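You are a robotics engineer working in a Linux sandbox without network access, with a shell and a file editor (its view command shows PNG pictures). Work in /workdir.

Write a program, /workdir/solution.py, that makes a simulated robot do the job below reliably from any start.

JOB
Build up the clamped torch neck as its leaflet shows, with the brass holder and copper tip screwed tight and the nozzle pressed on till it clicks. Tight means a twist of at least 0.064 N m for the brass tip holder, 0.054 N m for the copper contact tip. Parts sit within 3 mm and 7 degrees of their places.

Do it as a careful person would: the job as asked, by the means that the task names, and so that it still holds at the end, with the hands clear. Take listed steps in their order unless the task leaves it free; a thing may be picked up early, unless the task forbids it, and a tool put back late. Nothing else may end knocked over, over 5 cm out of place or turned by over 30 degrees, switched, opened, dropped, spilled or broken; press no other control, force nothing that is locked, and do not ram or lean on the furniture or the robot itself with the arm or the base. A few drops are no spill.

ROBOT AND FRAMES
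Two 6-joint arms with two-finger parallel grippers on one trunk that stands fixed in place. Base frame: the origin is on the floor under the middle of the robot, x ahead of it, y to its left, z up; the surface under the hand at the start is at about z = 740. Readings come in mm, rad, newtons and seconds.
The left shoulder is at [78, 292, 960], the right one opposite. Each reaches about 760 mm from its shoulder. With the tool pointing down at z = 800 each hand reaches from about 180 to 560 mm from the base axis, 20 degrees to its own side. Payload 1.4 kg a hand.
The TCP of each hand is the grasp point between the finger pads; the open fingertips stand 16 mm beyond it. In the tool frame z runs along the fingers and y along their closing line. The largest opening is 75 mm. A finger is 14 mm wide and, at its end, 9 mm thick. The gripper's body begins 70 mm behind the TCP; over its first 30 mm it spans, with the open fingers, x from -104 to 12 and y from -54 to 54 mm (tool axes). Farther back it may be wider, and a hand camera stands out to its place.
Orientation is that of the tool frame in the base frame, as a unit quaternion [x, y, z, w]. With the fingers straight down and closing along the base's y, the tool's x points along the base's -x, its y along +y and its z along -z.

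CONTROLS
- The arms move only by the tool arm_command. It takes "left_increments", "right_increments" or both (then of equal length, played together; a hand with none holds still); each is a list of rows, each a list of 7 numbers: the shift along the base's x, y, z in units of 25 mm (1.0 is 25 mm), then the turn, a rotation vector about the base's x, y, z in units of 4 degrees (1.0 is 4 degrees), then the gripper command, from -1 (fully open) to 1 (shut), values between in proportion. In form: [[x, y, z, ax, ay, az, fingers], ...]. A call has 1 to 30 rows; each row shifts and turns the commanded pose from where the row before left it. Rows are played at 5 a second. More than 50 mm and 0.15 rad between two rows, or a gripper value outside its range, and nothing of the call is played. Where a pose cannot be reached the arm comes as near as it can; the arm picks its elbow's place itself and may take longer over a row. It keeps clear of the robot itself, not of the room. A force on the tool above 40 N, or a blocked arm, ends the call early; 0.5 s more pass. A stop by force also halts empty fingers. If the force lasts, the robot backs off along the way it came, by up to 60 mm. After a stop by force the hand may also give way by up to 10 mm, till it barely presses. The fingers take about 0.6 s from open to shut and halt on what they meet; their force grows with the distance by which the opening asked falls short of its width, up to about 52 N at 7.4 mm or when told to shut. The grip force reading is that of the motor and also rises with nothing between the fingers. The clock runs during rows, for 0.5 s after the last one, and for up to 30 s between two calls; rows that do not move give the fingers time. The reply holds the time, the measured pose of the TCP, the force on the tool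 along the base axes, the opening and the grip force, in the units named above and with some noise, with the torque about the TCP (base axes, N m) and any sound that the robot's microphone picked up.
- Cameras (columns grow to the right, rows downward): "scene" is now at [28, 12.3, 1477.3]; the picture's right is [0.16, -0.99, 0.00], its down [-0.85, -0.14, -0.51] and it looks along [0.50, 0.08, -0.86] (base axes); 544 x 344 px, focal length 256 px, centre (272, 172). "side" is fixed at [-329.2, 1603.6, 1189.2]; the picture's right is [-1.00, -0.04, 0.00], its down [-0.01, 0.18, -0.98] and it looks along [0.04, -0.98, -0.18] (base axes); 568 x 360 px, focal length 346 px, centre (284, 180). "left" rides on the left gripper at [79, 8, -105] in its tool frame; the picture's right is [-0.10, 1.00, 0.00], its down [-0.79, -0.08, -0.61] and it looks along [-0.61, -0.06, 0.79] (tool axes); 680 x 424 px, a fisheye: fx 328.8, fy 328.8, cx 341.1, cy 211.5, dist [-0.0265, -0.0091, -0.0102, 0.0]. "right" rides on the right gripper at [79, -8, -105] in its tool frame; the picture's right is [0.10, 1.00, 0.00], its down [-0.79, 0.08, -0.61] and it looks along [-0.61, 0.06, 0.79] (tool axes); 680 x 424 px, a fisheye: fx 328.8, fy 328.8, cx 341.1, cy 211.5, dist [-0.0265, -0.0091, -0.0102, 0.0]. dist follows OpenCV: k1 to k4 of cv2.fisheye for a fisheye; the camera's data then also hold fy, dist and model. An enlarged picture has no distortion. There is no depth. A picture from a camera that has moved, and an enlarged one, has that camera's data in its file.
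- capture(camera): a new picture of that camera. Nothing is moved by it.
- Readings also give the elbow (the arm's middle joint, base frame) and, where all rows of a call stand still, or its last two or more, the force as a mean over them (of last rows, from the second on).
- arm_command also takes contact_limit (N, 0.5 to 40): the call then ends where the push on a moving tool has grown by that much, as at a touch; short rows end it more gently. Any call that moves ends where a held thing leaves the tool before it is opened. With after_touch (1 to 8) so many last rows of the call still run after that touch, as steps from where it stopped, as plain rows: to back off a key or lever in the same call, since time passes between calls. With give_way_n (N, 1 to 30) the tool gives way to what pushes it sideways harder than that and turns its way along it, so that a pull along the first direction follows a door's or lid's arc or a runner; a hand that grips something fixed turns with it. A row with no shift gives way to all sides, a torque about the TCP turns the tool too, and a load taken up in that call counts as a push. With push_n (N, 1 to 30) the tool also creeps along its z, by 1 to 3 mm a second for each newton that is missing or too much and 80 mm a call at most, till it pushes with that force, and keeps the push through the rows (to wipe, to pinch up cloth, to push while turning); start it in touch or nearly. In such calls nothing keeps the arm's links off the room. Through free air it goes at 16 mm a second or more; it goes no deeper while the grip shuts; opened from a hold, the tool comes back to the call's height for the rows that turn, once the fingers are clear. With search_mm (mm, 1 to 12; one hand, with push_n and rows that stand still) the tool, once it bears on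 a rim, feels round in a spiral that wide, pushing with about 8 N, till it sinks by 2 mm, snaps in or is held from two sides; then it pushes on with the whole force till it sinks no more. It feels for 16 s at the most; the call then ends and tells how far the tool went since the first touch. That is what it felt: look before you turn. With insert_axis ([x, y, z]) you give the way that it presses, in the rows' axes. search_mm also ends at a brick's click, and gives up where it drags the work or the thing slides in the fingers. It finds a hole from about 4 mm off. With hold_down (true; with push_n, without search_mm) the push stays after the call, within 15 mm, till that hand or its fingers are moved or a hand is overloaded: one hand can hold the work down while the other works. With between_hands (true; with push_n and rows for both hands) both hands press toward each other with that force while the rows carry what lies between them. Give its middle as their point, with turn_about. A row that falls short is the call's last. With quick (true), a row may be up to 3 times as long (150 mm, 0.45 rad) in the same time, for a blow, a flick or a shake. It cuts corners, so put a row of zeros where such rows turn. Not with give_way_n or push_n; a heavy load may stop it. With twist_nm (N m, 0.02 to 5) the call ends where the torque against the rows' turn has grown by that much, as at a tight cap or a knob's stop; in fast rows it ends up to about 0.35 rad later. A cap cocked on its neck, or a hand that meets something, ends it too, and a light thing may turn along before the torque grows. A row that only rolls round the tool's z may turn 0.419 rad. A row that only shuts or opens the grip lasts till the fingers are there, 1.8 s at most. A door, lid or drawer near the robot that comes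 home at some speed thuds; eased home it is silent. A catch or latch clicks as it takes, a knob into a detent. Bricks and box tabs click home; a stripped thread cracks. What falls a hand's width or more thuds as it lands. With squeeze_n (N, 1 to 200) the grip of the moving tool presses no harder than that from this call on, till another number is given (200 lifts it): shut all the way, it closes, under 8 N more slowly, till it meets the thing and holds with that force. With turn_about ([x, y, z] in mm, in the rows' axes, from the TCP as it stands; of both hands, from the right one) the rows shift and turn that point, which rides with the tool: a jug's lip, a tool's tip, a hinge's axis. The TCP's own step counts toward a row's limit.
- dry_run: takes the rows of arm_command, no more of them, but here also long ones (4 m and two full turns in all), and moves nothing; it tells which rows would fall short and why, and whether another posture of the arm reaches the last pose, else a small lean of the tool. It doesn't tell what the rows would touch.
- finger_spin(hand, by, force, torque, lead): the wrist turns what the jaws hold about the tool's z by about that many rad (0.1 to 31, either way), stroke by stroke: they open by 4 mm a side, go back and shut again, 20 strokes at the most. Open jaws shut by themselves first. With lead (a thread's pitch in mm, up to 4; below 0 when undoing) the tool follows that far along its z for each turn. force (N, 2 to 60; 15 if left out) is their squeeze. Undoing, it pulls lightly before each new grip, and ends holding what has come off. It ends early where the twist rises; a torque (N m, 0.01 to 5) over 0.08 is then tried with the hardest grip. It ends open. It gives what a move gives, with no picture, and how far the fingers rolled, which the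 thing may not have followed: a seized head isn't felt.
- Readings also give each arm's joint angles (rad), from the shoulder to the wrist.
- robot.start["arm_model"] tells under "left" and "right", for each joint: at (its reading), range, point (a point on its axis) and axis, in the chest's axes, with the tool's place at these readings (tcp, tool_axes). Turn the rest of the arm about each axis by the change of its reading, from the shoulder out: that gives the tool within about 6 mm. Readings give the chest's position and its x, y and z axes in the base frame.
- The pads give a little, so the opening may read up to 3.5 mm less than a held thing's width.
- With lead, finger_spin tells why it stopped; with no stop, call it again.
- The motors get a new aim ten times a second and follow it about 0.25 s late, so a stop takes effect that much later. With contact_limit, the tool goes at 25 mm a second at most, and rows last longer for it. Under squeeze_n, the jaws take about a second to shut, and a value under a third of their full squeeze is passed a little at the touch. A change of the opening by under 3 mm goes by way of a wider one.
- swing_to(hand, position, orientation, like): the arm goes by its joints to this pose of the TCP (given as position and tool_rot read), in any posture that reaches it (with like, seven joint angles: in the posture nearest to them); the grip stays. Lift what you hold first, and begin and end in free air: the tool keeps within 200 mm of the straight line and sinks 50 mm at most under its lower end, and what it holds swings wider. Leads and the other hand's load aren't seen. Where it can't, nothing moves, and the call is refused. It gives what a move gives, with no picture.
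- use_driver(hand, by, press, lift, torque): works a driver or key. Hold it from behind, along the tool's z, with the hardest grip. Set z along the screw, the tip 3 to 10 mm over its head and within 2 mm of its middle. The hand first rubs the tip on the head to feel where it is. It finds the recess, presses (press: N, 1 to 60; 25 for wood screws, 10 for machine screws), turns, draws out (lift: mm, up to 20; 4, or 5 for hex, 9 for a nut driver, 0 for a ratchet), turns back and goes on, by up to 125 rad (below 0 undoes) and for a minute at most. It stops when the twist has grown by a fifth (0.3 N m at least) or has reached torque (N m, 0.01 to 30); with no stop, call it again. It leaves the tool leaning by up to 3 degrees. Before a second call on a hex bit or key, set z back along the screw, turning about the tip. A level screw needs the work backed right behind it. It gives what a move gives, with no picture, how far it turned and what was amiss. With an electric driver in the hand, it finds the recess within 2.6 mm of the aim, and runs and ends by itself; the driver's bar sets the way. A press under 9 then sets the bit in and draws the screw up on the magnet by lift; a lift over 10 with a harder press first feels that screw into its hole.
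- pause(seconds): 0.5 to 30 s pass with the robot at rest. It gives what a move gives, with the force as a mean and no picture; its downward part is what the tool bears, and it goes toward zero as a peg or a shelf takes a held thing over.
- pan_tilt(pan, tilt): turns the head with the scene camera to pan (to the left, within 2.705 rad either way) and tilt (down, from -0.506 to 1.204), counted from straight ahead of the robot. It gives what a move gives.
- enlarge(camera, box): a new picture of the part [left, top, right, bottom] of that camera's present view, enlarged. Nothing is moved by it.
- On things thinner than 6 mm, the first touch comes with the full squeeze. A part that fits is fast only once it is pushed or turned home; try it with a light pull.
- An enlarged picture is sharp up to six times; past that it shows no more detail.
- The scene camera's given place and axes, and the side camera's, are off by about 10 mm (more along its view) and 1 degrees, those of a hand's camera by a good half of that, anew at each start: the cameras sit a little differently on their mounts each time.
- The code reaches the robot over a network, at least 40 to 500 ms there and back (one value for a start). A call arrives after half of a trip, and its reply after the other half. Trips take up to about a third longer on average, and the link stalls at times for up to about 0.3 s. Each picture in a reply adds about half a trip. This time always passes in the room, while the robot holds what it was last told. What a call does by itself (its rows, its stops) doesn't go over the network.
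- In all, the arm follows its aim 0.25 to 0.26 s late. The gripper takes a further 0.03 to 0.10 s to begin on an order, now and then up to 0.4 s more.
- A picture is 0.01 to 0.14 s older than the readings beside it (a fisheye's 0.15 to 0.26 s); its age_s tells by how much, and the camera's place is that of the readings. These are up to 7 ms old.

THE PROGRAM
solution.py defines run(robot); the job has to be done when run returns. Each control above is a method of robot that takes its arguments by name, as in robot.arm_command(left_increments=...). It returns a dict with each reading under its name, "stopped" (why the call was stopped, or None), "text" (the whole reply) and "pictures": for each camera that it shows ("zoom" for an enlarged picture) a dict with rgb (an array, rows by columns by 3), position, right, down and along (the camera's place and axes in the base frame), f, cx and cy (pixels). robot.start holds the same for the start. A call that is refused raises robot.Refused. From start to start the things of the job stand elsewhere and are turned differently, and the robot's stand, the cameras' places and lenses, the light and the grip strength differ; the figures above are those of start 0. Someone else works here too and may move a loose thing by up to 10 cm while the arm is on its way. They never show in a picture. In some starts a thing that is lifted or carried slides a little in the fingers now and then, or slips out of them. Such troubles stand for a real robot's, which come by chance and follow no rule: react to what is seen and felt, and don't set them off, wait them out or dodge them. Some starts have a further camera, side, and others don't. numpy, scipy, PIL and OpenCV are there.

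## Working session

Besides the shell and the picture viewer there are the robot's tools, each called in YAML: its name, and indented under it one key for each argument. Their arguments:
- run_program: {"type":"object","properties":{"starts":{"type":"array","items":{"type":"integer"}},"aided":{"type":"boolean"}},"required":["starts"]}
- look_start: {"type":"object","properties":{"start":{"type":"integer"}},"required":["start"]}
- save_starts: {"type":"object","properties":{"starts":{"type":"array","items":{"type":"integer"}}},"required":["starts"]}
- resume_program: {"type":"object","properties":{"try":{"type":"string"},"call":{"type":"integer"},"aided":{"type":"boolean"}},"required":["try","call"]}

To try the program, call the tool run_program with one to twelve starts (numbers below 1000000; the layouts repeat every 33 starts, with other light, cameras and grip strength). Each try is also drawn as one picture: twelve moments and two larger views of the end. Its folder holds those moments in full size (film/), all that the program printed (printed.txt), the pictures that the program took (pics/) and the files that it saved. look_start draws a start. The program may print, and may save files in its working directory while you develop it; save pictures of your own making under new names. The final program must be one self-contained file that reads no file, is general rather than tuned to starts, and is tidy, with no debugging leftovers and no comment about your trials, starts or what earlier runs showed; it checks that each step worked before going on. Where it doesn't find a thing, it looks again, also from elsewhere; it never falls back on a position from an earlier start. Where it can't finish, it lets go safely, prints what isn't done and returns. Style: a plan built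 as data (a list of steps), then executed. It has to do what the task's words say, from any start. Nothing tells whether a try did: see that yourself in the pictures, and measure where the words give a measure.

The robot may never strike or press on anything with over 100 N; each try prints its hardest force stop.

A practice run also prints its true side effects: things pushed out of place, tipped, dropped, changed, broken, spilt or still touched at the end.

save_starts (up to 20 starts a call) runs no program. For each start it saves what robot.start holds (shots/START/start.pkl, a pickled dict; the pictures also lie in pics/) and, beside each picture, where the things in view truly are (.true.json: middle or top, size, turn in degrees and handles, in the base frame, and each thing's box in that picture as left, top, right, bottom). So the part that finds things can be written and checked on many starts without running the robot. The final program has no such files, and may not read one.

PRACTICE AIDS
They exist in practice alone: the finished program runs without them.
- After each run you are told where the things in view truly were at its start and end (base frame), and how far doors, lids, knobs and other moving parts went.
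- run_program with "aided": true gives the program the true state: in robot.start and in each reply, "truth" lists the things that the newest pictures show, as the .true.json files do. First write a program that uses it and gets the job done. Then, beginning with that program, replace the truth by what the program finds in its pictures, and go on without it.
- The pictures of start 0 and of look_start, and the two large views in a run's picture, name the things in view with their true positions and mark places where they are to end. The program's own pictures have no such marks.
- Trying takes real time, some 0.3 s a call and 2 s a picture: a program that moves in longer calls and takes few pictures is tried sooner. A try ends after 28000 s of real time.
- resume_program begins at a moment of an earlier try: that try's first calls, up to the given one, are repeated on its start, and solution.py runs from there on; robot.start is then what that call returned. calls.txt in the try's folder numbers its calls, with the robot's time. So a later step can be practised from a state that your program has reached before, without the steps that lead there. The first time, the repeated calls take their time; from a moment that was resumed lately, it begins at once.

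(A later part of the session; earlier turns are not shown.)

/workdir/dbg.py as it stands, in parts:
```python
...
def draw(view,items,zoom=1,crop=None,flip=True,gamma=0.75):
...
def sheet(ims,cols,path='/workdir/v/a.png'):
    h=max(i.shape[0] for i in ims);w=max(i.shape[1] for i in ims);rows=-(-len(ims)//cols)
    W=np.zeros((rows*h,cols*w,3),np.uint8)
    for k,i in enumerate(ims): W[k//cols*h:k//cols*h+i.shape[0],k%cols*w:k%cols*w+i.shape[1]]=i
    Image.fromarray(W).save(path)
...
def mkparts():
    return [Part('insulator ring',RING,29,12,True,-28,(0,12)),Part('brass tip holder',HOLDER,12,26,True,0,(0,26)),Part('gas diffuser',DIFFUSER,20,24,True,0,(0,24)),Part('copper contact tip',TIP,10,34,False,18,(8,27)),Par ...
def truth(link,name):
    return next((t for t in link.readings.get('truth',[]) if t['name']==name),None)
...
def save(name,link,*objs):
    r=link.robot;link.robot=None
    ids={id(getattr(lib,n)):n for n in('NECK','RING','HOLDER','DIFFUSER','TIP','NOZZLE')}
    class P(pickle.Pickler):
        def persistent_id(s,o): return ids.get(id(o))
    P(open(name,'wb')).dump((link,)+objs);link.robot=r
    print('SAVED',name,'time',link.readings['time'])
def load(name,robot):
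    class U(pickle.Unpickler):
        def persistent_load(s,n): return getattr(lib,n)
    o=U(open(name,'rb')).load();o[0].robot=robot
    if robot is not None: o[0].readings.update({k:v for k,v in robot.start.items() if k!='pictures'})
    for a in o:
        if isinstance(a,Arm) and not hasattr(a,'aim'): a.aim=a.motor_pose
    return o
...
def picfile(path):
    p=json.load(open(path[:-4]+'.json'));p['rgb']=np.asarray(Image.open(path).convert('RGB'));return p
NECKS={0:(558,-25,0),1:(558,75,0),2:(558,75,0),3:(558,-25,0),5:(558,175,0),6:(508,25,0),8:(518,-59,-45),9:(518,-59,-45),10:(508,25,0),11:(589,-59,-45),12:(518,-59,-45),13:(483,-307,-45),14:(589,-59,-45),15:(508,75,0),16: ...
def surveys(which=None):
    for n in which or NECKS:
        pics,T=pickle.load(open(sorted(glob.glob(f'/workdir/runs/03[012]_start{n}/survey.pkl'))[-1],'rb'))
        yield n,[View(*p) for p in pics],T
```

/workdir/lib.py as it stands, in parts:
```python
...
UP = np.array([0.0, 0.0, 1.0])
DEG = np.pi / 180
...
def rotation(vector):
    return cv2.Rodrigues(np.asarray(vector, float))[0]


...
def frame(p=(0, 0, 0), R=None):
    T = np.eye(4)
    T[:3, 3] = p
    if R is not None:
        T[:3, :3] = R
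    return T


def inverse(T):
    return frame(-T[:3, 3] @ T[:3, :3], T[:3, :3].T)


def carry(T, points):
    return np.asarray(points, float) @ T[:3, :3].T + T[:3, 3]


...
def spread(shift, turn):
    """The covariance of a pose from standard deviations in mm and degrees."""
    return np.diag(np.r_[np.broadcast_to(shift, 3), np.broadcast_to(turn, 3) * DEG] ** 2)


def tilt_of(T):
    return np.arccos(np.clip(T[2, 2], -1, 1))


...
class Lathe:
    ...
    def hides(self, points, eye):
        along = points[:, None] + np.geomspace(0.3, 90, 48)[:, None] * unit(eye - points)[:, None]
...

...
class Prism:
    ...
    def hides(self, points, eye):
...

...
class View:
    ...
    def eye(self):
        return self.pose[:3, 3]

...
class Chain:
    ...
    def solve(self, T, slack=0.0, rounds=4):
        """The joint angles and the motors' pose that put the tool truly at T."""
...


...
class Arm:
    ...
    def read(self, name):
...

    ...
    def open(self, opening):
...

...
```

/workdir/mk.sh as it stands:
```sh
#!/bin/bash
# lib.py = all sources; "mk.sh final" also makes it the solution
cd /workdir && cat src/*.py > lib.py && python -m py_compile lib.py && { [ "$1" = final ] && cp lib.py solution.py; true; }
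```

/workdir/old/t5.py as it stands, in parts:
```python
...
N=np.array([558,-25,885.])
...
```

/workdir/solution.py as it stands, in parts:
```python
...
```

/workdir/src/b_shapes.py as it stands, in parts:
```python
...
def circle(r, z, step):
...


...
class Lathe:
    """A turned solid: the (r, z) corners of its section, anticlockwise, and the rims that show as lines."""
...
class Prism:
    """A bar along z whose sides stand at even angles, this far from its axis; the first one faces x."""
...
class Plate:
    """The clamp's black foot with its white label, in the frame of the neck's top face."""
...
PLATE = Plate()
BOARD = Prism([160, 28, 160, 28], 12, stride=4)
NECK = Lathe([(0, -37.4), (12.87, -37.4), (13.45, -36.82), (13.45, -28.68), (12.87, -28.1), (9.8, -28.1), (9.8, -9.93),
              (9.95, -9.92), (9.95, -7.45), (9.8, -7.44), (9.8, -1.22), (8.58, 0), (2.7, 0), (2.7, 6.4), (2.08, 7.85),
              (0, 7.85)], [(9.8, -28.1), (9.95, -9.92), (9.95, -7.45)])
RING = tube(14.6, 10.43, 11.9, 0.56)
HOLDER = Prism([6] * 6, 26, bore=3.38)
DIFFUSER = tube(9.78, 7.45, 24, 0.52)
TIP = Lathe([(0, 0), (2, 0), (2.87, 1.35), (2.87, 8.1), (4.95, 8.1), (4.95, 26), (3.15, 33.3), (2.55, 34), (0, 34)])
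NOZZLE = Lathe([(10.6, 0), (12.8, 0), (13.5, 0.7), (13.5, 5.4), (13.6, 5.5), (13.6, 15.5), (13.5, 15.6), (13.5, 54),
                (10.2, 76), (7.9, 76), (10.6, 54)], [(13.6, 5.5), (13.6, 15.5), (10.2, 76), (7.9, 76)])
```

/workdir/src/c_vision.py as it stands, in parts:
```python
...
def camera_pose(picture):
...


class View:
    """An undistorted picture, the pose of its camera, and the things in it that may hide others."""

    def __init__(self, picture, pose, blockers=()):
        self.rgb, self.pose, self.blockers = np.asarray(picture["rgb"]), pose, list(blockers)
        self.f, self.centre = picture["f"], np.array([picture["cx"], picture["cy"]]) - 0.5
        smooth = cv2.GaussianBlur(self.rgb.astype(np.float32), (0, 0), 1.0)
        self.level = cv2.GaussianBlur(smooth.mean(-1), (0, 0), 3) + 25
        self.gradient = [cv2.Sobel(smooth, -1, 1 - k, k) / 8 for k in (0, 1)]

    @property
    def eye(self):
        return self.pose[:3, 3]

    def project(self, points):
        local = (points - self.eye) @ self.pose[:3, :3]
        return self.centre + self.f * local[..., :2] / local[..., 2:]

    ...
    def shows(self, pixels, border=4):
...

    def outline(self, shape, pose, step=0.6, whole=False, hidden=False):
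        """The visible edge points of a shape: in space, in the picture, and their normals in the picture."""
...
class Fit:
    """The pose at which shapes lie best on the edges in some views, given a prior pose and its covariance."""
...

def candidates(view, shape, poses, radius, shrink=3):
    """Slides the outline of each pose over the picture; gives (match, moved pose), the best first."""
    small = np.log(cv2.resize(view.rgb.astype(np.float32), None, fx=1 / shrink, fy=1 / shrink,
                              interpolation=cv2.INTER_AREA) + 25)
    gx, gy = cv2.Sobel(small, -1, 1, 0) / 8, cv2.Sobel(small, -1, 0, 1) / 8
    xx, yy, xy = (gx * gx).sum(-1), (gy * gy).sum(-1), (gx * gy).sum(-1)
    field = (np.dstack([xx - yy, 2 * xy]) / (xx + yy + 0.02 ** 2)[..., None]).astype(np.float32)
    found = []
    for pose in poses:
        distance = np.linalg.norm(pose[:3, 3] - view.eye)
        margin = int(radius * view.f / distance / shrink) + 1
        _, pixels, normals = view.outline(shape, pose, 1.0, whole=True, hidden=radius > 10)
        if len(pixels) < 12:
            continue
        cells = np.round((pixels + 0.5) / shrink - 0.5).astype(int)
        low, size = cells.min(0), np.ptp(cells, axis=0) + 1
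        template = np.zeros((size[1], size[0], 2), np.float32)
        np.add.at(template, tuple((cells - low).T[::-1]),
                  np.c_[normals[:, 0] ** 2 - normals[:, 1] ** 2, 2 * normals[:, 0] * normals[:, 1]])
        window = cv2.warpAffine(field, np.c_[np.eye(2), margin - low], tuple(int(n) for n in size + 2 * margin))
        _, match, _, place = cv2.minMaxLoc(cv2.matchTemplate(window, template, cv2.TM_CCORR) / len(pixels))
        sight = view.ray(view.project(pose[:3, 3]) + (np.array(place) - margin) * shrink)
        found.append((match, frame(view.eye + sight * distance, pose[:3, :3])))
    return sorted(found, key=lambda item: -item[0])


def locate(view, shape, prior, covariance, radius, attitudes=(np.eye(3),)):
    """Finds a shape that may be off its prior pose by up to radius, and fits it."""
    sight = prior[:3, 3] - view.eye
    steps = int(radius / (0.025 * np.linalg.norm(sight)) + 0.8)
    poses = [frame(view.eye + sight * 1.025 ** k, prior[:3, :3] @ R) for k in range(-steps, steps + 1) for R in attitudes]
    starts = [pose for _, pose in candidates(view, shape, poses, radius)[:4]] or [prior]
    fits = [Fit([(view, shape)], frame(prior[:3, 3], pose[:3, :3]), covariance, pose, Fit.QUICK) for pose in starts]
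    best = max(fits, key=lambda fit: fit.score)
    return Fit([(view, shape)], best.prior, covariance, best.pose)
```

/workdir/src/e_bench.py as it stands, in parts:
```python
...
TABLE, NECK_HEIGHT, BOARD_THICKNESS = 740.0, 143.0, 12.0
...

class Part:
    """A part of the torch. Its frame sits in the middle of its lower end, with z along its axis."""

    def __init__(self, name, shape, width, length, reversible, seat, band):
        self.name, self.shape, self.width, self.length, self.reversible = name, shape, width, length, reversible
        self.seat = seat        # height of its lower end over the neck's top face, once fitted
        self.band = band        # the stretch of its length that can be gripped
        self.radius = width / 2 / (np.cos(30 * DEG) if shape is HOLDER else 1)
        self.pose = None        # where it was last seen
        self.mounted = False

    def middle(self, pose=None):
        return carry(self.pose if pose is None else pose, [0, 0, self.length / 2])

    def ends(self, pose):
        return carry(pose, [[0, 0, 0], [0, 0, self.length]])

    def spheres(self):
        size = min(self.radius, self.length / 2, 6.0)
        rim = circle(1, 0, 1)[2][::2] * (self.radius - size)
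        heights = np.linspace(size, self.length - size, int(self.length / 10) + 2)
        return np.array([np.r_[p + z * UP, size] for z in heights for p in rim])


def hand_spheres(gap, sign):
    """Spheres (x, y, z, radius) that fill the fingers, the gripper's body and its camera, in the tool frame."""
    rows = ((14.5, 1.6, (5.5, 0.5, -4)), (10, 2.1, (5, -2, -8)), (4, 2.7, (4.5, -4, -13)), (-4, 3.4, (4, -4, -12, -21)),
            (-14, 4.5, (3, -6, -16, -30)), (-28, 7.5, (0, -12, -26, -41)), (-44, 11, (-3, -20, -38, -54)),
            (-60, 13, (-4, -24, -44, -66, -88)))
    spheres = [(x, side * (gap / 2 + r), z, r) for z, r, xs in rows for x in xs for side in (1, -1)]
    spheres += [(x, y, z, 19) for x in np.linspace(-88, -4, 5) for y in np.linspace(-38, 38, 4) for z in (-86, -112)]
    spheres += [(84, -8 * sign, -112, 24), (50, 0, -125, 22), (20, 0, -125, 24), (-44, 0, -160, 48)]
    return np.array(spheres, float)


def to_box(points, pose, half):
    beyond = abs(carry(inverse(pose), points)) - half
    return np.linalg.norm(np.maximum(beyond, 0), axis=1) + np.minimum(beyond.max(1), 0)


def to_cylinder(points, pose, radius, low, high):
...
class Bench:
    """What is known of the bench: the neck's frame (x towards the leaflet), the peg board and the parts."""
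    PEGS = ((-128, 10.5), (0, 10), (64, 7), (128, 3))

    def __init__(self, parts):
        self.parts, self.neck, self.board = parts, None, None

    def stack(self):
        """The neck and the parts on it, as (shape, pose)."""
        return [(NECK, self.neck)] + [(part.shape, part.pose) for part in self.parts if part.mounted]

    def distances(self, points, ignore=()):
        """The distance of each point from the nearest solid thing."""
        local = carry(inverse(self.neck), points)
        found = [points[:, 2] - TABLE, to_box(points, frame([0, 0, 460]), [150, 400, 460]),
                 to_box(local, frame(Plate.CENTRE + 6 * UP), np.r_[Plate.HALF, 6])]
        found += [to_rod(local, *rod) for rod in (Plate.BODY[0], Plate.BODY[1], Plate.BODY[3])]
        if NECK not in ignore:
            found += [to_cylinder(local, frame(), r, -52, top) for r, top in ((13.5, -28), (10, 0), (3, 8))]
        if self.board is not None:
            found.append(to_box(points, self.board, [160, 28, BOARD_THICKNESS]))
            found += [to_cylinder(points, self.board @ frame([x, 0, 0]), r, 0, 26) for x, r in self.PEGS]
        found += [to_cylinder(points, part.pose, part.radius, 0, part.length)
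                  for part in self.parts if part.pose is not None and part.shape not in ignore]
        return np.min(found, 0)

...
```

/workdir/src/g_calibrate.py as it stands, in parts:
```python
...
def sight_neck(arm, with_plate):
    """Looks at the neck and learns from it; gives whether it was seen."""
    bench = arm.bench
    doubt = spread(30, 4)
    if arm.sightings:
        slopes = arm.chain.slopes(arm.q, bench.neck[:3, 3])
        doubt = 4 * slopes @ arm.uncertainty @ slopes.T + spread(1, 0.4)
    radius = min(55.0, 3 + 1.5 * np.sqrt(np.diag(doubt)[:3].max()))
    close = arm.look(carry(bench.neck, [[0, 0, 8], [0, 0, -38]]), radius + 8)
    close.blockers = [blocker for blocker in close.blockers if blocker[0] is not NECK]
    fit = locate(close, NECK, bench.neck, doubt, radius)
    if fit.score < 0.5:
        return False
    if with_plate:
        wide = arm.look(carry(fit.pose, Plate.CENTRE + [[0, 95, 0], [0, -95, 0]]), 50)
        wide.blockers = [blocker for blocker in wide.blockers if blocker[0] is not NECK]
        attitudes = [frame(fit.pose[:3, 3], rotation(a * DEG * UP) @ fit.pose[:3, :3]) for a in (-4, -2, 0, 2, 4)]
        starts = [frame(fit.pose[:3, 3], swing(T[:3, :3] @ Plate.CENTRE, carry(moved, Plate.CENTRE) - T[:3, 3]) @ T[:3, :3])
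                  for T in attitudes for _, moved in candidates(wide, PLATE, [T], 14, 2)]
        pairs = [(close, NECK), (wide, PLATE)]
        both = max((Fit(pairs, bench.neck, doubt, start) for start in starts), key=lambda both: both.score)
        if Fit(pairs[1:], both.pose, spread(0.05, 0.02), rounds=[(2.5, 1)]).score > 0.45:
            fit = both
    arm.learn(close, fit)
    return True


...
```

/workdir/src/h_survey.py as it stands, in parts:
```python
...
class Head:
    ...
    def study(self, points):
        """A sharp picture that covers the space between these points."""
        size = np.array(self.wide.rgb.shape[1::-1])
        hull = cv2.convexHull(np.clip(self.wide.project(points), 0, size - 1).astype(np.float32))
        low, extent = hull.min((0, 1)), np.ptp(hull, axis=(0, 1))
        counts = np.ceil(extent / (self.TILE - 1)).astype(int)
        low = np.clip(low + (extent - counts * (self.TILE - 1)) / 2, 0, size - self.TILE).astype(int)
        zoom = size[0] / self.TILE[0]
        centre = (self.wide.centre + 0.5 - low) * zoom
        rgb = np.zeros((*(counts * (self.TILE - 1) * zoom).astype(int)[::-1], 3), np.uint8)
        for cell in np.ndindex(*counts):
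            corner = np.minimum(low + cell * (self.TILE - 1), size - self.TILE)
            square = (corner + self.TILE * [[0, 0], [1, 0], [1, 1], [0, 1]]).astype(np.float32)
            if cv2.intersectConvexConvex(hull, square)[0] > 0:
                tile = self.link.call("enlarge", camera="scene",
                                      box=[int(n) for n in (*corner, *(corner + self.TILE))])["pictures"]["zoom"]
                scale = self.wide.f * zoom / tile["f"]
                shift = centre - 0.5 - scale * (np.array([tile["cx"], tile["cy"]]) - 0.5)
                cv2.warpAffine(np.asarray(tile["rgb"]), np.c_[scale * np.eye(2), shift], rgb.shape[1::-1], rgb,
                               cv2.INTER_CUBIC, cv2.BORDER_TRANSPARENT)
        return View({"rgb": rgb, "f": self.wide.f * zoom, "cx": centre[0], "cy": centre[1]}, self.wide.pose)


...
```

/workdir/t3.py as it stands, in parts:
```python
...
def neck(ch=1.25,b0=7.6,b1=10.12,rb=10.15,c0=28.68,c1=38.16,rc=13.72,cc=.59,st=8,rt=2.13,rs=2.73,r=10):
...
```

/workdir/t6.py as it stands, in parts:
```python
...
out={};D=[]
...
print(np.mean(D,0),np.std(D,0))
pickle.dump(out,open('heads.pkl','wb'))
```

View /workdir/v/a.png

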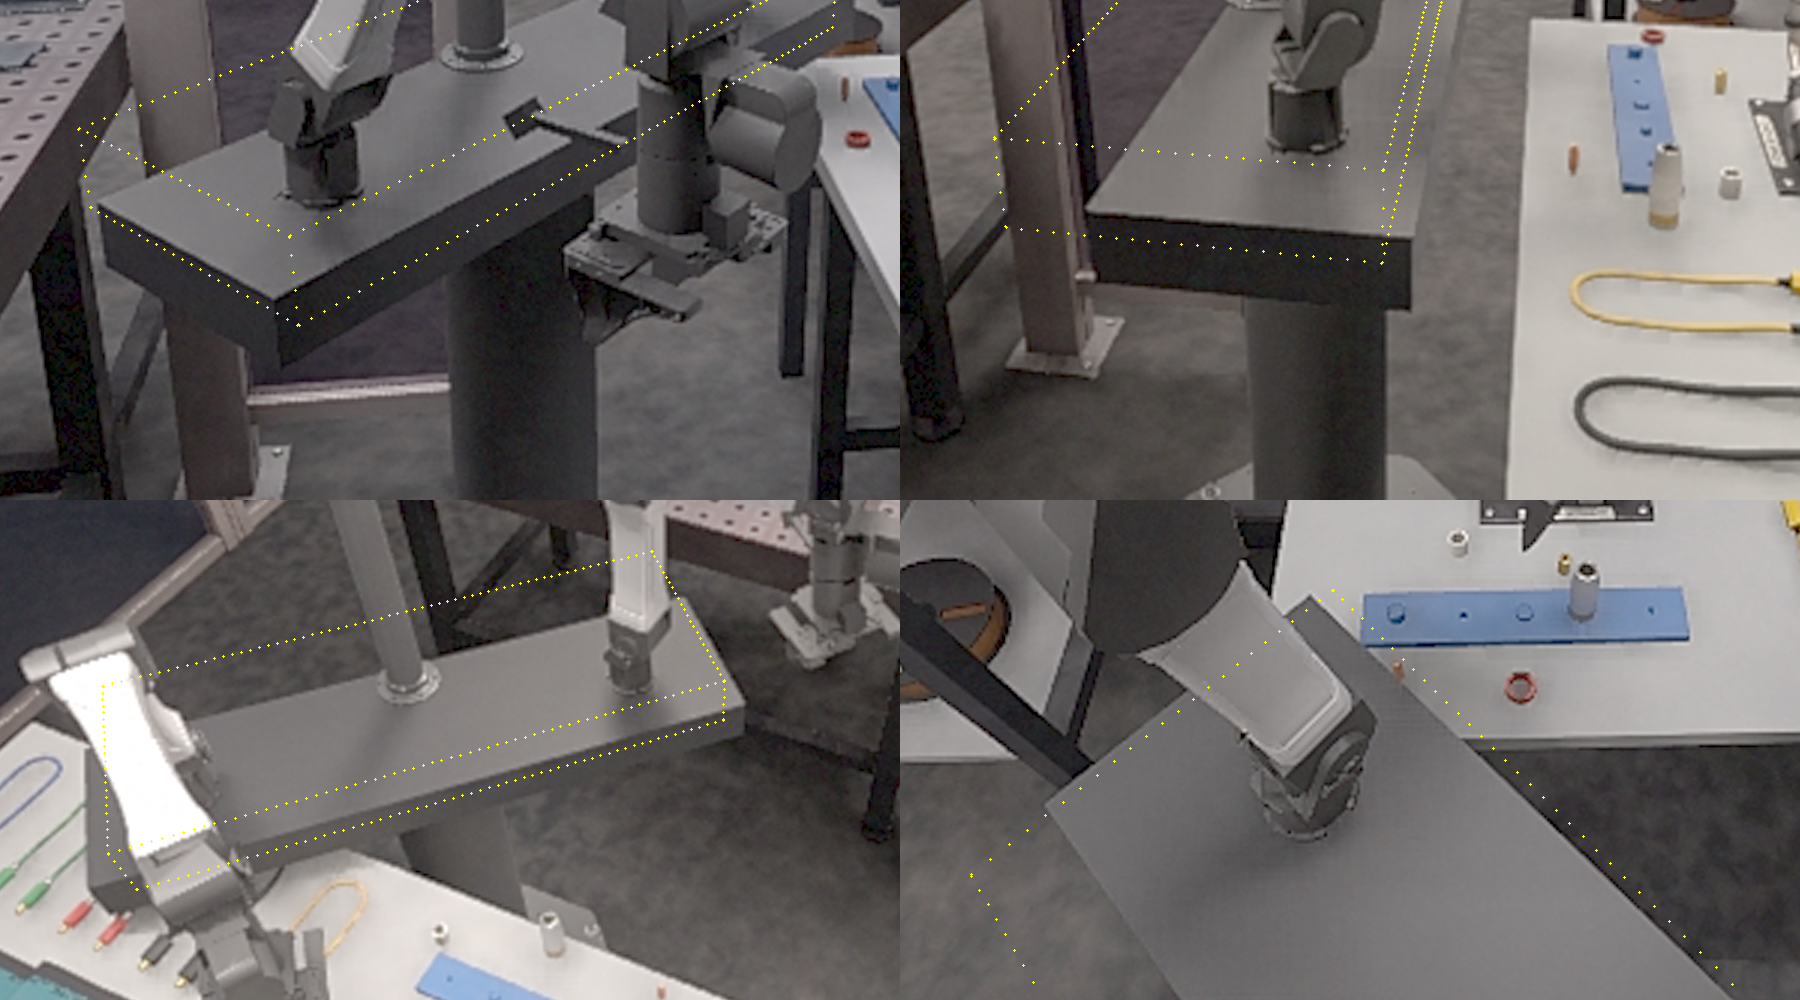

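```bash
cd /workdir && python - <<'E'
from dbg import *
def ray(f,c,px):
    p=picfile(f);v=View(p,camera_pose(p));return v.eye,v.ray((np.array(px)+c)/3-.5)
A=('shots/16/pics/000_side.png',(200,580));B=('shots/10/pics/000_side.png',(400,580));C=('shots/14/pics/000_side.png',(150,250));D=('shots/16/pics/000_scene.png',(200,530))
def tri(*rs):
    M=sum(np.eye(3)-np.outer(d,d) for e,d in rs);return np.linalg.solve(M,sum((np.eye(3)-np.outer(d,d))@e for e,d in rs))
print(tri(ray(*A,(277,298)),ray(*B,(512,238))),tri(ray(*A,(97,205)),ray(*B,(187,212))),tri(ray(*A,(280,370)),ray(*B,(511,310))))
print(tri(ray(*C,(745,206)),ray(*D,(410,95))),tri(ray(*C,(688,98)),ray(*D,(143,306))))
E
```

```text
[ 174.66 -434.33  860.07] [ -63.76 -438.24  858.51] [ 175.66 -438.48  800.89]
[147.09 438.98 827.65] [-107.52  445.38  819.21]
```

```bash
cd /workdir
python - <<'E'
s=open('src/c_vision.py').read()
a=s.index('def candidates(');b=s.index('def locate(')
s=s[:a]+'''def candidates(view, shape, poses, radius):
    """Slides the outline of each pose over the picture; gives (match, moved pose), the best first."""
    found = []
    for pose in poses:
        distance = np.linalg.norm(pose[:3, 3] - view.eye)
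        margin = int(radius * view.f / distance / view.shrink) + 1
        _, pixels, normals = view.outline(shape, pose, 1.0, whole=True, hidden=radius > 10)
        if len(pixels) < 12:
            continue
        cells = np.round((pixels + 0.5) / view.shrink - 0.5).astype(int)
        low, size = cells.min(0), np.ptp(cells, axis=0) + 1
        if size.max() > 600:
            continue
        template = np.zeros((size[1], size[0], 2), np.float32)
        np.add.at(template, tuple((cells - low).T[::-1]),
                  np.c_[normals[:, 0] ** 2 - normals[:, 1] ** 2, 2 * normals[:, 0] * normals[:, 1]])
        window = cv2.warpAffine(view.field, np.c_[np.eye(2), margin - low], tuple(int(n) for n in size + 2 * margin))
        _, match, _, place = cv2.minMaxLoc(cv2.matchTemplate(window, template, cv2.TM_CCORR) / len(pixels))
        sight = view.ray(view.project(pose[:3, 3]) + (np.array(place) - margin) * view.shrink)
        found.append((match, frame(view.eye + sight * distance, pose[:3, :3])))
    return sorted(found, key=lambda item: -item[0])


'''+s[b:]
s=s.replace('''    def __init__(self, picture, pose, blockers=()):
        self.rgb, self.pose, self.blockers = np.asarray(picture["rgb"]), pose, list(blockers)
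''','''    def __init__(self, picture, pose, blockers=(), shrink=3):
        self.rgb, self.pose, self.blockers, self.shrink = np.asarray(picture["rgb"]), pose, list(blockers), shrink
''')
s=s.replace('''for k in (0, 1)]

    @property
    def eye''','''for k in (0, 1)]
        self.small = cv2.resize(self.rgb.astype(np.float32), None, fx=1 / shrink, fy=1 / shrink,
                                interpolation=cv2.INTER_AREA)
        gx, gy = (cv2.Sobel(np.log(self.small + 25), -1, 1 - k, k) / 8 for k in (0, 1))
        xx, yy, xy = (gx * gx).sum(-1), (gy * gy).sum(-1), (gx * gy).sum(-1)
        self.field = (np.dstack([xx - yy, 2 * xy]) / (xx + yy + 0.02 ** 2)[..., None]).astype(np.float32)

    @property
    def eye''')
open('src/c_vision.py','w').write(s)
s=open('src/g_calibrate.py').read().replace('[T], 14, 2)','[T], 14)');open('src/g_calibrate.py','w').write(s)
s=open('src/h_survey.py').read().replace('"cy": centre[1]}, self.wide.pose)','"cy": centre[1]}, self.wide.pose, shrink=2)');open('src/h_survey.py','w').write(s)
s=open('src/e_bench.py').read()
a=s.index('class Part:');b=s.index('def hand_spheres')
s=s[:a]+'''class Part:
    """A part of the torch. Its frame sits in the middle of its lower end, with z along its axis."""

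    def __init__(self, name, shape, width, length, reversible, seat, band, tint):
        self.name, self.shape, self.width, self.length, self.reversible = name, shape, width, length, reversible
        self.seat = seat        # height of its lower end over the neck's top face, once fitted
        self.band = band        # the stretch of its length that has the full width
        self.tint = tint        # log(red / green) and log(green / blue) against the table's grey
        self.radius = width / 2 / (np.cos(30 * DEG) if shape is HOLDER else 1)
        self.pose = None        # where it was last seen
        self.mounted = False

    def middle(self, pose):
        return carry(pose, [0, 0, self.length / 2])

    def about(self, middle, R):
        """The pose with this middle and attitude."""
        return frame(middle - R[:, 2] * self.length / 2, R)

    def ends(self, pose):
        return carry(pose, [[0, 0, 0], [0, 0, self.length]])

    def skin(self, depth=0.0):
        """Points just under the outer surface."""
        rim = circle(1, 0, 1)[2] * (self.width / 2 - depth)
        return np.vstack([rim + z * UP for z in np.linspace(self.band[0] + depth, self.band[1] - depth, 4)])

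    def spheres(self):
        size = min(self.radius, self.length / 2, 6.0)
        rim = circle(1, 0, 1)[2][::2] * (self.radius - size)
        heights = np.linspace(size, self.length - size, int(self.length / 10) + 2)
        return np.array([np.r_[p + z * UP, size] for z in heights for p in rim])

    def depth(self, R):
        """How far its lowest point is below its middle, in this attitude."""
        return self.length / 2 - carry(frame(R=R), np.vstack([self.skin(), [0, 0, 0], self.length * UP]))[:, 2].min() \\
            + (R[2, 2] - 1) * self.length / 2

    def attitudes(self, tilt):
        """The ways in which it can rest with its axis at this angle from upright."""
        if tilt == 0:
            return [rotation(a * DEG * UP) for a in ((0, 20, 40) if self.shape is HOLDER else (0,))]
        headings = range(0, 180, 15) if tilt == 90 and self.reversible else range(0, 360, 15 if tilt == 90 else 24)
        return [rotation(a * DEG * UP) @ rotation([0, tilt * DEG, 0]) for a in headings]


'''+s[b:]
s=s.replace("PEGS = ((-128, 10.5), (0, 10), (64, 7), (128, 3))","PEGS = ((-125, 8.7, 26), (0, 8.5, 18), (60, 6, 20), (125, 2.7, 18))")
s=s.replace("r, 0, 26) for x, r in self.PEGS]","r, 0, top) for x, r, top in self.PEGS]")
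s=s.replace("to_box(points, frame([0, 0, 460]), [150, 400, 460])","to_box(points, frame([50, 0, 830]), [122, 440, 32])")
s=s.replace('''    def distances(''','''    def scenery(self):
        """Everything known that can hide a part, as (shape, pose)."""
        things = [(NECK, self.neck), (PLATE, self.neck), (STAND, frame([50, 0, 798])), (BOARD, self.board)]
        things += [(part.shape, part.pose) for part in self.parts]
        return [thing for thing in things if thing[1] is not None]

    def floor(self, point):
        """The height of what a part at this place stands on."""
        if self.board is not None and (abs(carry(inverse(self.board), point)[:2]) < [160, 28]).all():
            return TABLE + BOARD_THICKNESS
        return TABLE + Plate.THICK * (abs((carry(inverse(self.neck), point) - Plate.CENTRE)[:2]) < Plate.HALF).all()

    def distances(''')
open('src/e_bench.py','w').write(s)
s=open('src/b_shapes.py').read().replace("NECK = Lathe(","STAND = Prism([122, 440, 122, 440], 64)\nNECK = Lathe(");open('src/b_shapes.py','w').write(s)
s=open('dbg.py').read()
a=s.index("    return [Part(");b=s.index("def truth")
s=s[:a]+"    return [Part('insulator ring',RING,29,12,True,-28,(0,12),(.83,.14)),Part('brass tip holder',HOLDER,12,26,True,0,(0,26),(.17,.65)),Part('gas diffuser',DIFFUSER,20,24,True,0,(0,24),(.03,.06)),Part('copper contact tip',TIP,10,34,False,18,(8,27),(.56,.46)),Part('conical nozzle',NOZZLE,27,76,False,-16,(0,54),None)]\n"+s[b:]
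s=s.replace("[View(*p) for p in pics]","[View(*p,shrink=2) for p in pics]")
open('dbg.py','w').write(s)
E
cat > src/i_finder.py <<'E'


# ---------------------------------------------------------------- finding loose parts in a picture

class Finder:
    """Searches one picture for parts that rest on the bench."""
    CELL = 80.0

    def __init__(self, view, bench):
        self.view, self.bench = view, bench
        colour = np.log(view.small + 4)
        tints = colour[..., :2] - colour[..., 1:]
        plain = (np.linalg.norm(tints, axis=-1) < 0.25) & (view.small.mean(-1) > np.percentile(view.small, 80) * 0.6)
        self.tints = tints - (np.median(tints[plain], 0) if plain.any() else 0)
        self.field = view.field

    def likeness(self, part, points):
        """How well the colour at each point is that of the part, 0 to 1."""
        if part.tint is None:
            return np.ones(len(points))
        cells = ((self.view.project(points)[None] + 0.5) / self.view.shrink - 0.5).astype(np.float32)
        tints = cv2.remap(self.tints, cells, None, cv2.INTER_LINEAR, borderValue=(9, 9))[0]
        return np.exp(-(((tints - part.tint) / (0.14 + 0.3 * np.abs(part.tint))) ** 2).sum(1) / 2)

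    def resting(self, part, pose):
        """The pose on the same line of sight at which the part touches what is under it."""
        eye, R = self.view.eye, pose[:3, :3]
        sight = part.middle(pose) - eye
        for floor in (TABLE + BOARD_THICKNESS, TABLE + Plate.THICK, TABLE):
            middle = eye + sight * (floor + part.depth(R) - eye[2]) / sight[2]
            if self.bench.floor(middle) == floor and abs(R[2, 2] * (1 - abs(R[2, 2]))) < 0.05:
                break
        return part.about(middle, R)

    def merit(self, part, fit):
        whole = len(self.view.outline(part.shape, fit.pose, whole=True, hidden=True)[0])
        colour = np.percentile(self.likeness(part, carry(fit.pose, part.skin(1.2))), 60)
        return fit.score * min(1.0, 1.6 * fit.count / whole) * min(1.0, 1.5 * colour)

    def blank(self, part):
        """Wipes the edges of the other known things from the picture's edge field."""
        outlines = [carry(other.pose, np.vstack([other.skin(), other.skin(3) * [1, 1, 0] + other.length * UP]))
                    for other in self.bench.parts if other is not part and other.pose is not None]
        outlines += [carry(self.bench.neck, np.vstack([circle(r, 0, 5)[0] + end for end in (a, b)]))
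                     for a, b, r in Plate.BODY]
        self.view.field, self.view.blockers = self.field.copy(), self.bench.scenery()
        for points in outlines:
            cells = (self.view.project(points) / self.view.shrink).astype(np.int32)
            cv2.fillConvexPoly(self.view.field, cv2.convexHull(cells), (0, 0))

    def find(self, part, places):
        """The best (merit, pose) of the part within half a cell of any of these places."""
        self.blank(part)
        steps = np.arange(-0.5, 0.51, 0.04) * self.CELL
        cell = np.array([[x, y, 12] for x in steps for y in steps])
        places = [place for place in places if self.view.shows(self.view.project(place), -20)
                  and np.sort(self.likeness(part, place + cell))[-2] > 0.5]
        best = 0.0, None
        for tilts, doubt, weight in (((0,), spread([3, 3, 0.7], [1, 1, 15]), 1.0),
                                     ((90,), spread([4, 4, 0.7], [1.5, 1.5, 10]), 0.95),
                                     ((25, 45, 68), spread([4, 4, 3], 12), 0.85)):
            if best[0] > 0.85 * weight:
                break
            guesses = []
            for place in places:
                poses = [part.about(place + part.depth(R) * UP, R) for tilt in tilts for R in part.attitudes(tilt)]
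                guesses += candidates(self.view, part.shape, poses, 0.65 * self.CELL)[:3]
            guesses = [(match * (0.2 + self.likeness(part, carry(pose, part.skin(1.2))).mean()), self.resting(part, pose))
                       for match, pose in guesses]
            for _, pose in sorted(guesses, key=lambda guess: -guess[0])[:5]:
                fit = Fit([(self.view, part.shape)], pose, doubt, rounds=((5, 20), (3, 10), (2.5, 1)))
                best = max(best, (weight * self.merit(part, fit), fit.pose), key=lambda found: found[0])
        return best
E
./mk.sh; cat > t8.py <<'E'
from dbg import *
import time,sys
H=pickle.load(open('heads.pkl','rb'));ims=[];out={}
for n,V,T in surveys([int(a) for a in sys.argv[1:]]):
    v=V[2];v.pose,neck,B=H[n];N=frame([*NECKS[n][:2],883],rotation(NECKS[n][2]*DEG*UP));M=N@inverse(neck)
    b=Bench(mkparts());b.neck,b.board=neck,B;F=Finder(v,b);t=time.time()
    places=carry(neck,[[x,y,-143] for x in np.arange(-260,30,80) for y in np.arange(-300,230,80)]);print(n,end=' ')
    for k in (0,3,1,4,2):
        p=b.parts[k];m,p.pose=F.find(p,places);tr=T.get(p.name)
        if p.pose is None: print('NONE',end=' ');continue
        e=carry(M,p.middle(p.pose))-tr['centre'] if tr else np.zeros(3)
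        print('| %.2f %3.0f %3.0f %3.0f t%2.0f/%2.0f'%(m,*e,tilt_of(p.pose)/DEG,tr['tilt'] if tr else -1),end=' ')
        ims.append(draw(v,[(p.shape,p.pose)],1,(100,100),False))
    print('%.1fs'%(time.time()-t));out[n]=b
sheet(ims,15)
class L: robot=None;readings={'time':0}
if len(sys.argv)==1: save('benches.pkl',L(),out)
E
python t8.py
```

```text
0 | 0.99   1   1  -0 t 0/ 0 | 0.97   0  -1   0 t 0/ 0 | 0.80   1  -1  -0 t 0/ 0 | 0.86   0   1   0 t 1/ 0 | 0.88   1   0   0 t 1/ 0 3.0s
1 | 0.98   0  -1  -0 t 0/ 0 | 0.96  -0  -3   0 t 0/ 0 | 0.79  -0   0   0 t 0/ 0 | 0.94  -0   1   0 t 0/ 0 | 0.90   1  -0   0 t 0/ 0 3.4s
2 | 0.99  -0  -0   0 t 0/ 0 | 0.95  -0   1  -0 t 0/ 0 | 0.81   1  -2   0 t 0/ 0 | 0.98   1  -0   0 t 0/ 0 | 0.96   0  -2   0 t 0/ 0 3.3s
3 | 1.00   2   0  -0 t 0/ 0 | 0.98   1  -0   0 t 0/ 0 | 0.99   1   0  -0 t 0/ 0 | 0.94   2   1  -0 t 0/ 0 | 0.89   2   0  -0 t 1/ 0 2.5s
5 | 1.00   1   0  -0 t 0/ 0 | 0.97   0  -2   0 t 0/ 0 | 0.89   1  -1   0 t 0/ 0 | 0.88  -0  -1   0 t 0/ 0 | 0.93   1  -1   0 t 0/ 0 2.7s
6 | 0.82   0  -1  -0 t44/44 | 0.97   1  -2  -0 t 0/ 0 | 0.75   1  -0   0 t 0/ 0 | 0.95  -0   1   0 t 0/ 0 | 0.86   0  -0  -0 t 1/ 0 5.3s
8 | 0.82   2  -1  -3 t37/37 | 1.00   1  -1  -0 t 0/ 0 | 0.87   1  -2   0 t 0/ 0 | 0.94   2  -1   0 t 0/ 0 | 0.66   1  -1  -0 t91/90 13.9s
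9 | 0.98   1  -1  -0 t 0/ 0 | 0.96   1  -1  -0 t 0/ 0 | 0.92   0  -2   0 t 0/ 0 | 0.88   1  -1  -0 t 0/ 0 | 0.94   1  -1   0 t 0/ 0 2.3s
10 | 0.99   0   1  -0 t 0/ 0 | 1.00   0  -1  -0 t 0/ 0 | 0.93   1   0  -0 t 0/ 0 | 0.91   0  -2   0 t 1/ 0 | 0.90   1  -2  -0 t 1/ 0 2.6s
11 | 0.99   1  -1  -0 t 1/ 0 | 0.95   0   0   0 t 0/-1 | 0.92   0  -2  -0 t 0/ 0 | 0.94   1  -1  -0 t 0/ 0 | 0.86   1  -1  -0 t 0/ 0 2.1s
12 | 1.00   1  -1  -0 t 1/ 0 | 0.96  -0  -1   0 t 0/ 0 | 0.89   1  -2  -0 t90/90 | 0.95   1  -2   0 t 0/ 0 | 0.89   1  -2   0 t 0/ 0 4.3s
13 | 0.99  -1  -3  -0 t 0/ 0 | 0.97   1  -2  -0 t 0/ 0 | 0.92   1  -2   0 t 0/ 0 | 0.90  -0  -2   0 t 0/ 0 | 0.84   0  -0  -0 t 1/ 0 2.9s
14 | 0.99   2  -1  -0 t 1/ 0 | 0.96   2  -0   0 t 0/ 0 | 0.89   0  -1   0 t 0/ 0 | 0.97   1  -1   0 t 0/ 0 | 0.86   1  -1   0 t 1/ 0 2.0s
15 | 0.98   0  -1   0 t 0/ 0 | 0.96   1  -0   0 t 0/ 0 | 0.75  -0  -1  -0 t 0/ 0 | 0.98   1   0   0 t 0/ 0 | 0.93   1  -1  -0 t 1/ 0 2.8s
16 | 0.99   0   0  -0 t 0/ 0 | 0.06 403 -185  -5 t43/ 0 | 0.97   1   1   0 t 0/ 0 | 0.87  -0  -0  -0 t 0/ 0 | 0.89  -0   1   0 t 0/ 0 3.3s
17 | 1.00   1  -3  -0 t 0/ 0 | 1.00  -1  -0  -0 t 0/ 0 | 0.96   0   0   0 t 0/ 0 | 0.93  -1  -2   0 t 0/ 0 | 0.86  -1   0   0 t 1/ 0 2.7s
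18 | 0.99   0   0   0 t 0/ 0 | 0.94   1   0  -0 t 0/ 0 | 0.81   0  -1  -0 t90/90 | 0.93   1  -0   0 t 1/ 0 | 0.87  -0  -2   0 t 1/ 0 2.5s
19 | 0.71  -2  -1   6 t48/ 0 | 0.95   1  -1  -0 t 0/ 0 | 0.87   1  -1  -0 t 0/ 0 | 0.93   1  -1   0 t 1/ 0 | 0.87   1  -2  -0 t 1/ 0 3.0s
SAVED benches.pkl time 0
```

```bash
cd /workdir && python - <<'E'
s=open('src/i_finder.py').read()
a=s.index('    def likeness(');b=s.index('    def resting(')
s=s[:a]+'''    def likeness(self, points):
        """How well the colour at each point is that of the part sought, 0 to 1."""
        cells = ((self.view.project(points)[None] + 0.5) / self.view.shrink - 0.5).astype(np.float32)
        return cv2.remap(self.alike, cells, None, cv2.INTER_LINEAR)[0]

'''+s[b:]
s=s.replace('self.likeness(part, ','self.likeness(')
s=s.replace('''    def blank(self, part):
        """Wipes the edges of the other known things from the picture's edge field."""
''','''    def attend(self, part):
        """Keeps only those edges in the picture's edge field that lie by the part's colour and on no known thing."""
        off = 0 * self.tints if part.tint is None else (self.tints - part.tint) / (0.14 + 0.3 * np.abs(part.tint))
        self.alike = np.exp(-(off ** 2).sum(-1) / 2).astype(np.float32)
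        self.view.field = self.field * np.minimum(1, 1.5 * cv2.dilate(self.alike, np.ones((7, 7))))[..., None]
        self.view.blockers = self.bench.scenery()
''')
s=s.replace("        self.view.field, self.view.blockers = self.field.copy(), self.bench.scenery()\n","").replace("self.blank(part)","self.attend(part)").replace("0.65 * self.CELL","0.75 * self.CELL")
s=s.replace("self.field = view.field\n","self.field, self.alike = view.field, None\n")
open('src/i_finder.py','w').write(s)
E
./mk.sh; python t8.py | cut -c1-150 | awk 'NR==7||NR==15||NR==18||/NONE/||/\| 0\.[0-6]/'
```

```text
8 | 0.82   2  -1  -3 t37/37 | 1.00   1  -1  -0 t 0/ 0 | 0.87   1  -2   0 t 0/ 0 | 0.94   2  -1   0 t 0/ 0 | 0.66   1  -1  -0 t91/90 19.9s
16 | 0.99   0   0  -0 t 0/ 0 NONE | 0.97   1   1   0 t 0/ 0 | 0.87  -0  -0  -0 t 0/ 0 | 0.89  -0   1   0 t 0/ 0 3.4s
19 NONE | 0.95   1  -1  -0 t 0/ 0 | 0.87   1  -1  -0 t 0/ 0 | 0.93   1  -1   0 t 1/ 0 | 0.87   1  -2  -0 t 1/ 0 2.6s
```

View /workdir/v/a.png

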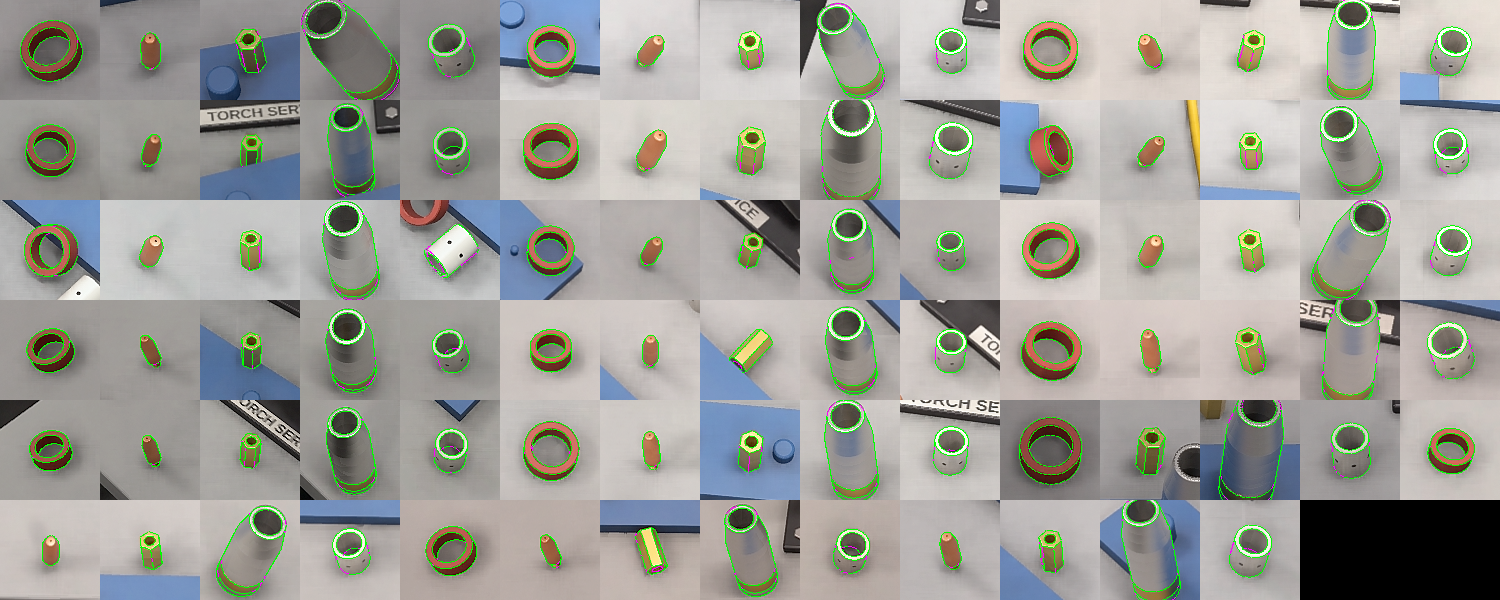

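```bash
cd /workdir && cat > t9.py <<'E'
from dbg import *
H=pickle.load(open('heads.pkl','rb'));ims=[]
for (n,V,T),k in zip(surveys([16,19]),(3,0)):
    v=V[2];v.pose,neck,B=H[n];N=frame([*NECKS[n][:2],883],rotation(NECKS[n][2]*DEG*UP));M=neck@inverse(N)
    b=Bench(mkparts());b.neck,b.board=neck,B;F=Finder(v,b);p=b.parts[k];F.attend(p)
    P=p.about(carry(M,T[p.name]['centre']),np.eye(3));print(carry(inverse(neck),P[:3,3]),F.likeness(carry(P,p.skin(1.2))).max())
    f=Fit([(v,p.shape)],P,spread([3,3,.7],1));print(f.score,f.count,F.merit(p,f),[(type(s).__name__,s.hides(carry(inverse(T_),v.outline(p.shape,P,hidden=True)[0]),carry(inverse(T_),v.eye)).mean()) for s,T_ in v.blockers])
E
python t9.py
```

```text
[-212.13   98.99 -143.  ] 0.9951109
0.0 0 0.0 [('Lathe', np.float64(0.0)), ('Plate', np.float64(0.0)), ('Prism', np.float64(1.0)), ('Prism', np.float64(0.0))]
[-220.62  -97.58 -143.  ] 0.9953736
0.9856115107913669 417 0.9856115107913669 [('Lathe', np.float64(0.0)), ('Plate', np.float64(0.0)), ('Prism', np.float64(0.0)), ('Prism', np.float64(0.0))]
```

```bash
cd /workdir && sed -i 's/(STAND, frame(\[50, 0, 798\])), //' src/e_bench.py && sed -i '/^STAND/d' src/b_shapes.py && ./mk.sh && cat >> t9.py <<'E'
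    places=carry(neck,[[x,y,-143] for x in (-260,-180) for y in (-140,-60,100)])
    for pl in places:
        c=candidates(v,p.shape,[p.about(pl+6*UP,np.eye(3))],60)[0];print(c[0],dd(F.resting(p,c[1]),P)[:3])
    print(F.find(p,places)[0])
E
python t9.py
```

```text
[-212.13   98.99 -143.  ] 0.9951109
0.7486969481032211 139 0.7486969481032211 [('Lathe', np.float64(0.0)), ('Plate', np.float64(0.0)), ('Prism', np.float64(0.0))]
0.03918056562542915 [  91.37 -215.31    0.  ]
0.21563135087490082 [ 66.81 -86.7    0.  ]
0.8020479083061218 [0.5  2.54 0.  ]
0.0688352957367897 [170.41 -81.79  12.  ]
0.19685621559619904 [ 73.7  -99.76  -0.  ]
0.7528168559074402 [-0.06  1.27  0.  ]
0.7559475895419566
[-220.62  -97.58 -143.  ] 0.9953736
0.9856115107913669 417 0.9856115107913669 [('Lathe', np.float64(0.0)), ('Plate', np.float64(0.0)), ('Prism', np.float64(0.0))]
0.903053343296051 [-0.45 -0.86  0.  ]
0.9278996586799622 [ 1.34 -1.24 -0.  ]
0.07877703756093979 [ 95.03 114.29   0.  ]
0.9446314573287964 [ 0.66 -1.06 -0.  ]
0.8987528681755066 [ 1.4  -1.13  0.  ]
0.08823052793741226 [100.51  76.81  -0.  ]
0.0
```

```bash
cd /workdir && python - <<'E'
s=open('src/i_finder.py').read()
s=s.replace("steps = np.arange(-0.5, 0.51, 0.04) * self.CELL","steps = np.arange(-0.7, 0.71, 0.04) * self.CELL")
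open('src/i_finder.py','w').write(s)
E
./mk.sh; python t8.py | cut -c1-150 | awk 'NR==7||NR==15||NR==18||/NONE/||/\| 0\.[0-6]/'
```

```text
8 | 0.82   0  -1   0 t37/37 | 1.00   1  -1  -0 t 0/ 0 | 0.87   1  -2   0 t 0/ 0 | 0.94   2  -1   0 t 0/ 0 | 0.66   1  -1  -0 t91/90 13.3s
16 | 0.99   0   0  -0 t 0/ 0 | 0.76  -1   1  -0 t 0/ 0 | 0.97   1   1   0 t 0/ 0 | 0.87  -0  -0  -0 t 0/ 0 | 0.89  -0   1   0 t 0/ 0 3.4s
19 | 0.99   1  -1  -0 t 0/ 0 | 0.95   1  -1  -0 t 0/ 0 | 0.87   1  -1  -0 t 0/ 0 | 0.93   1  -1   0 t 1/ 0 | 0.87   1  -2  -0 t 1/ 0 2.6s
```

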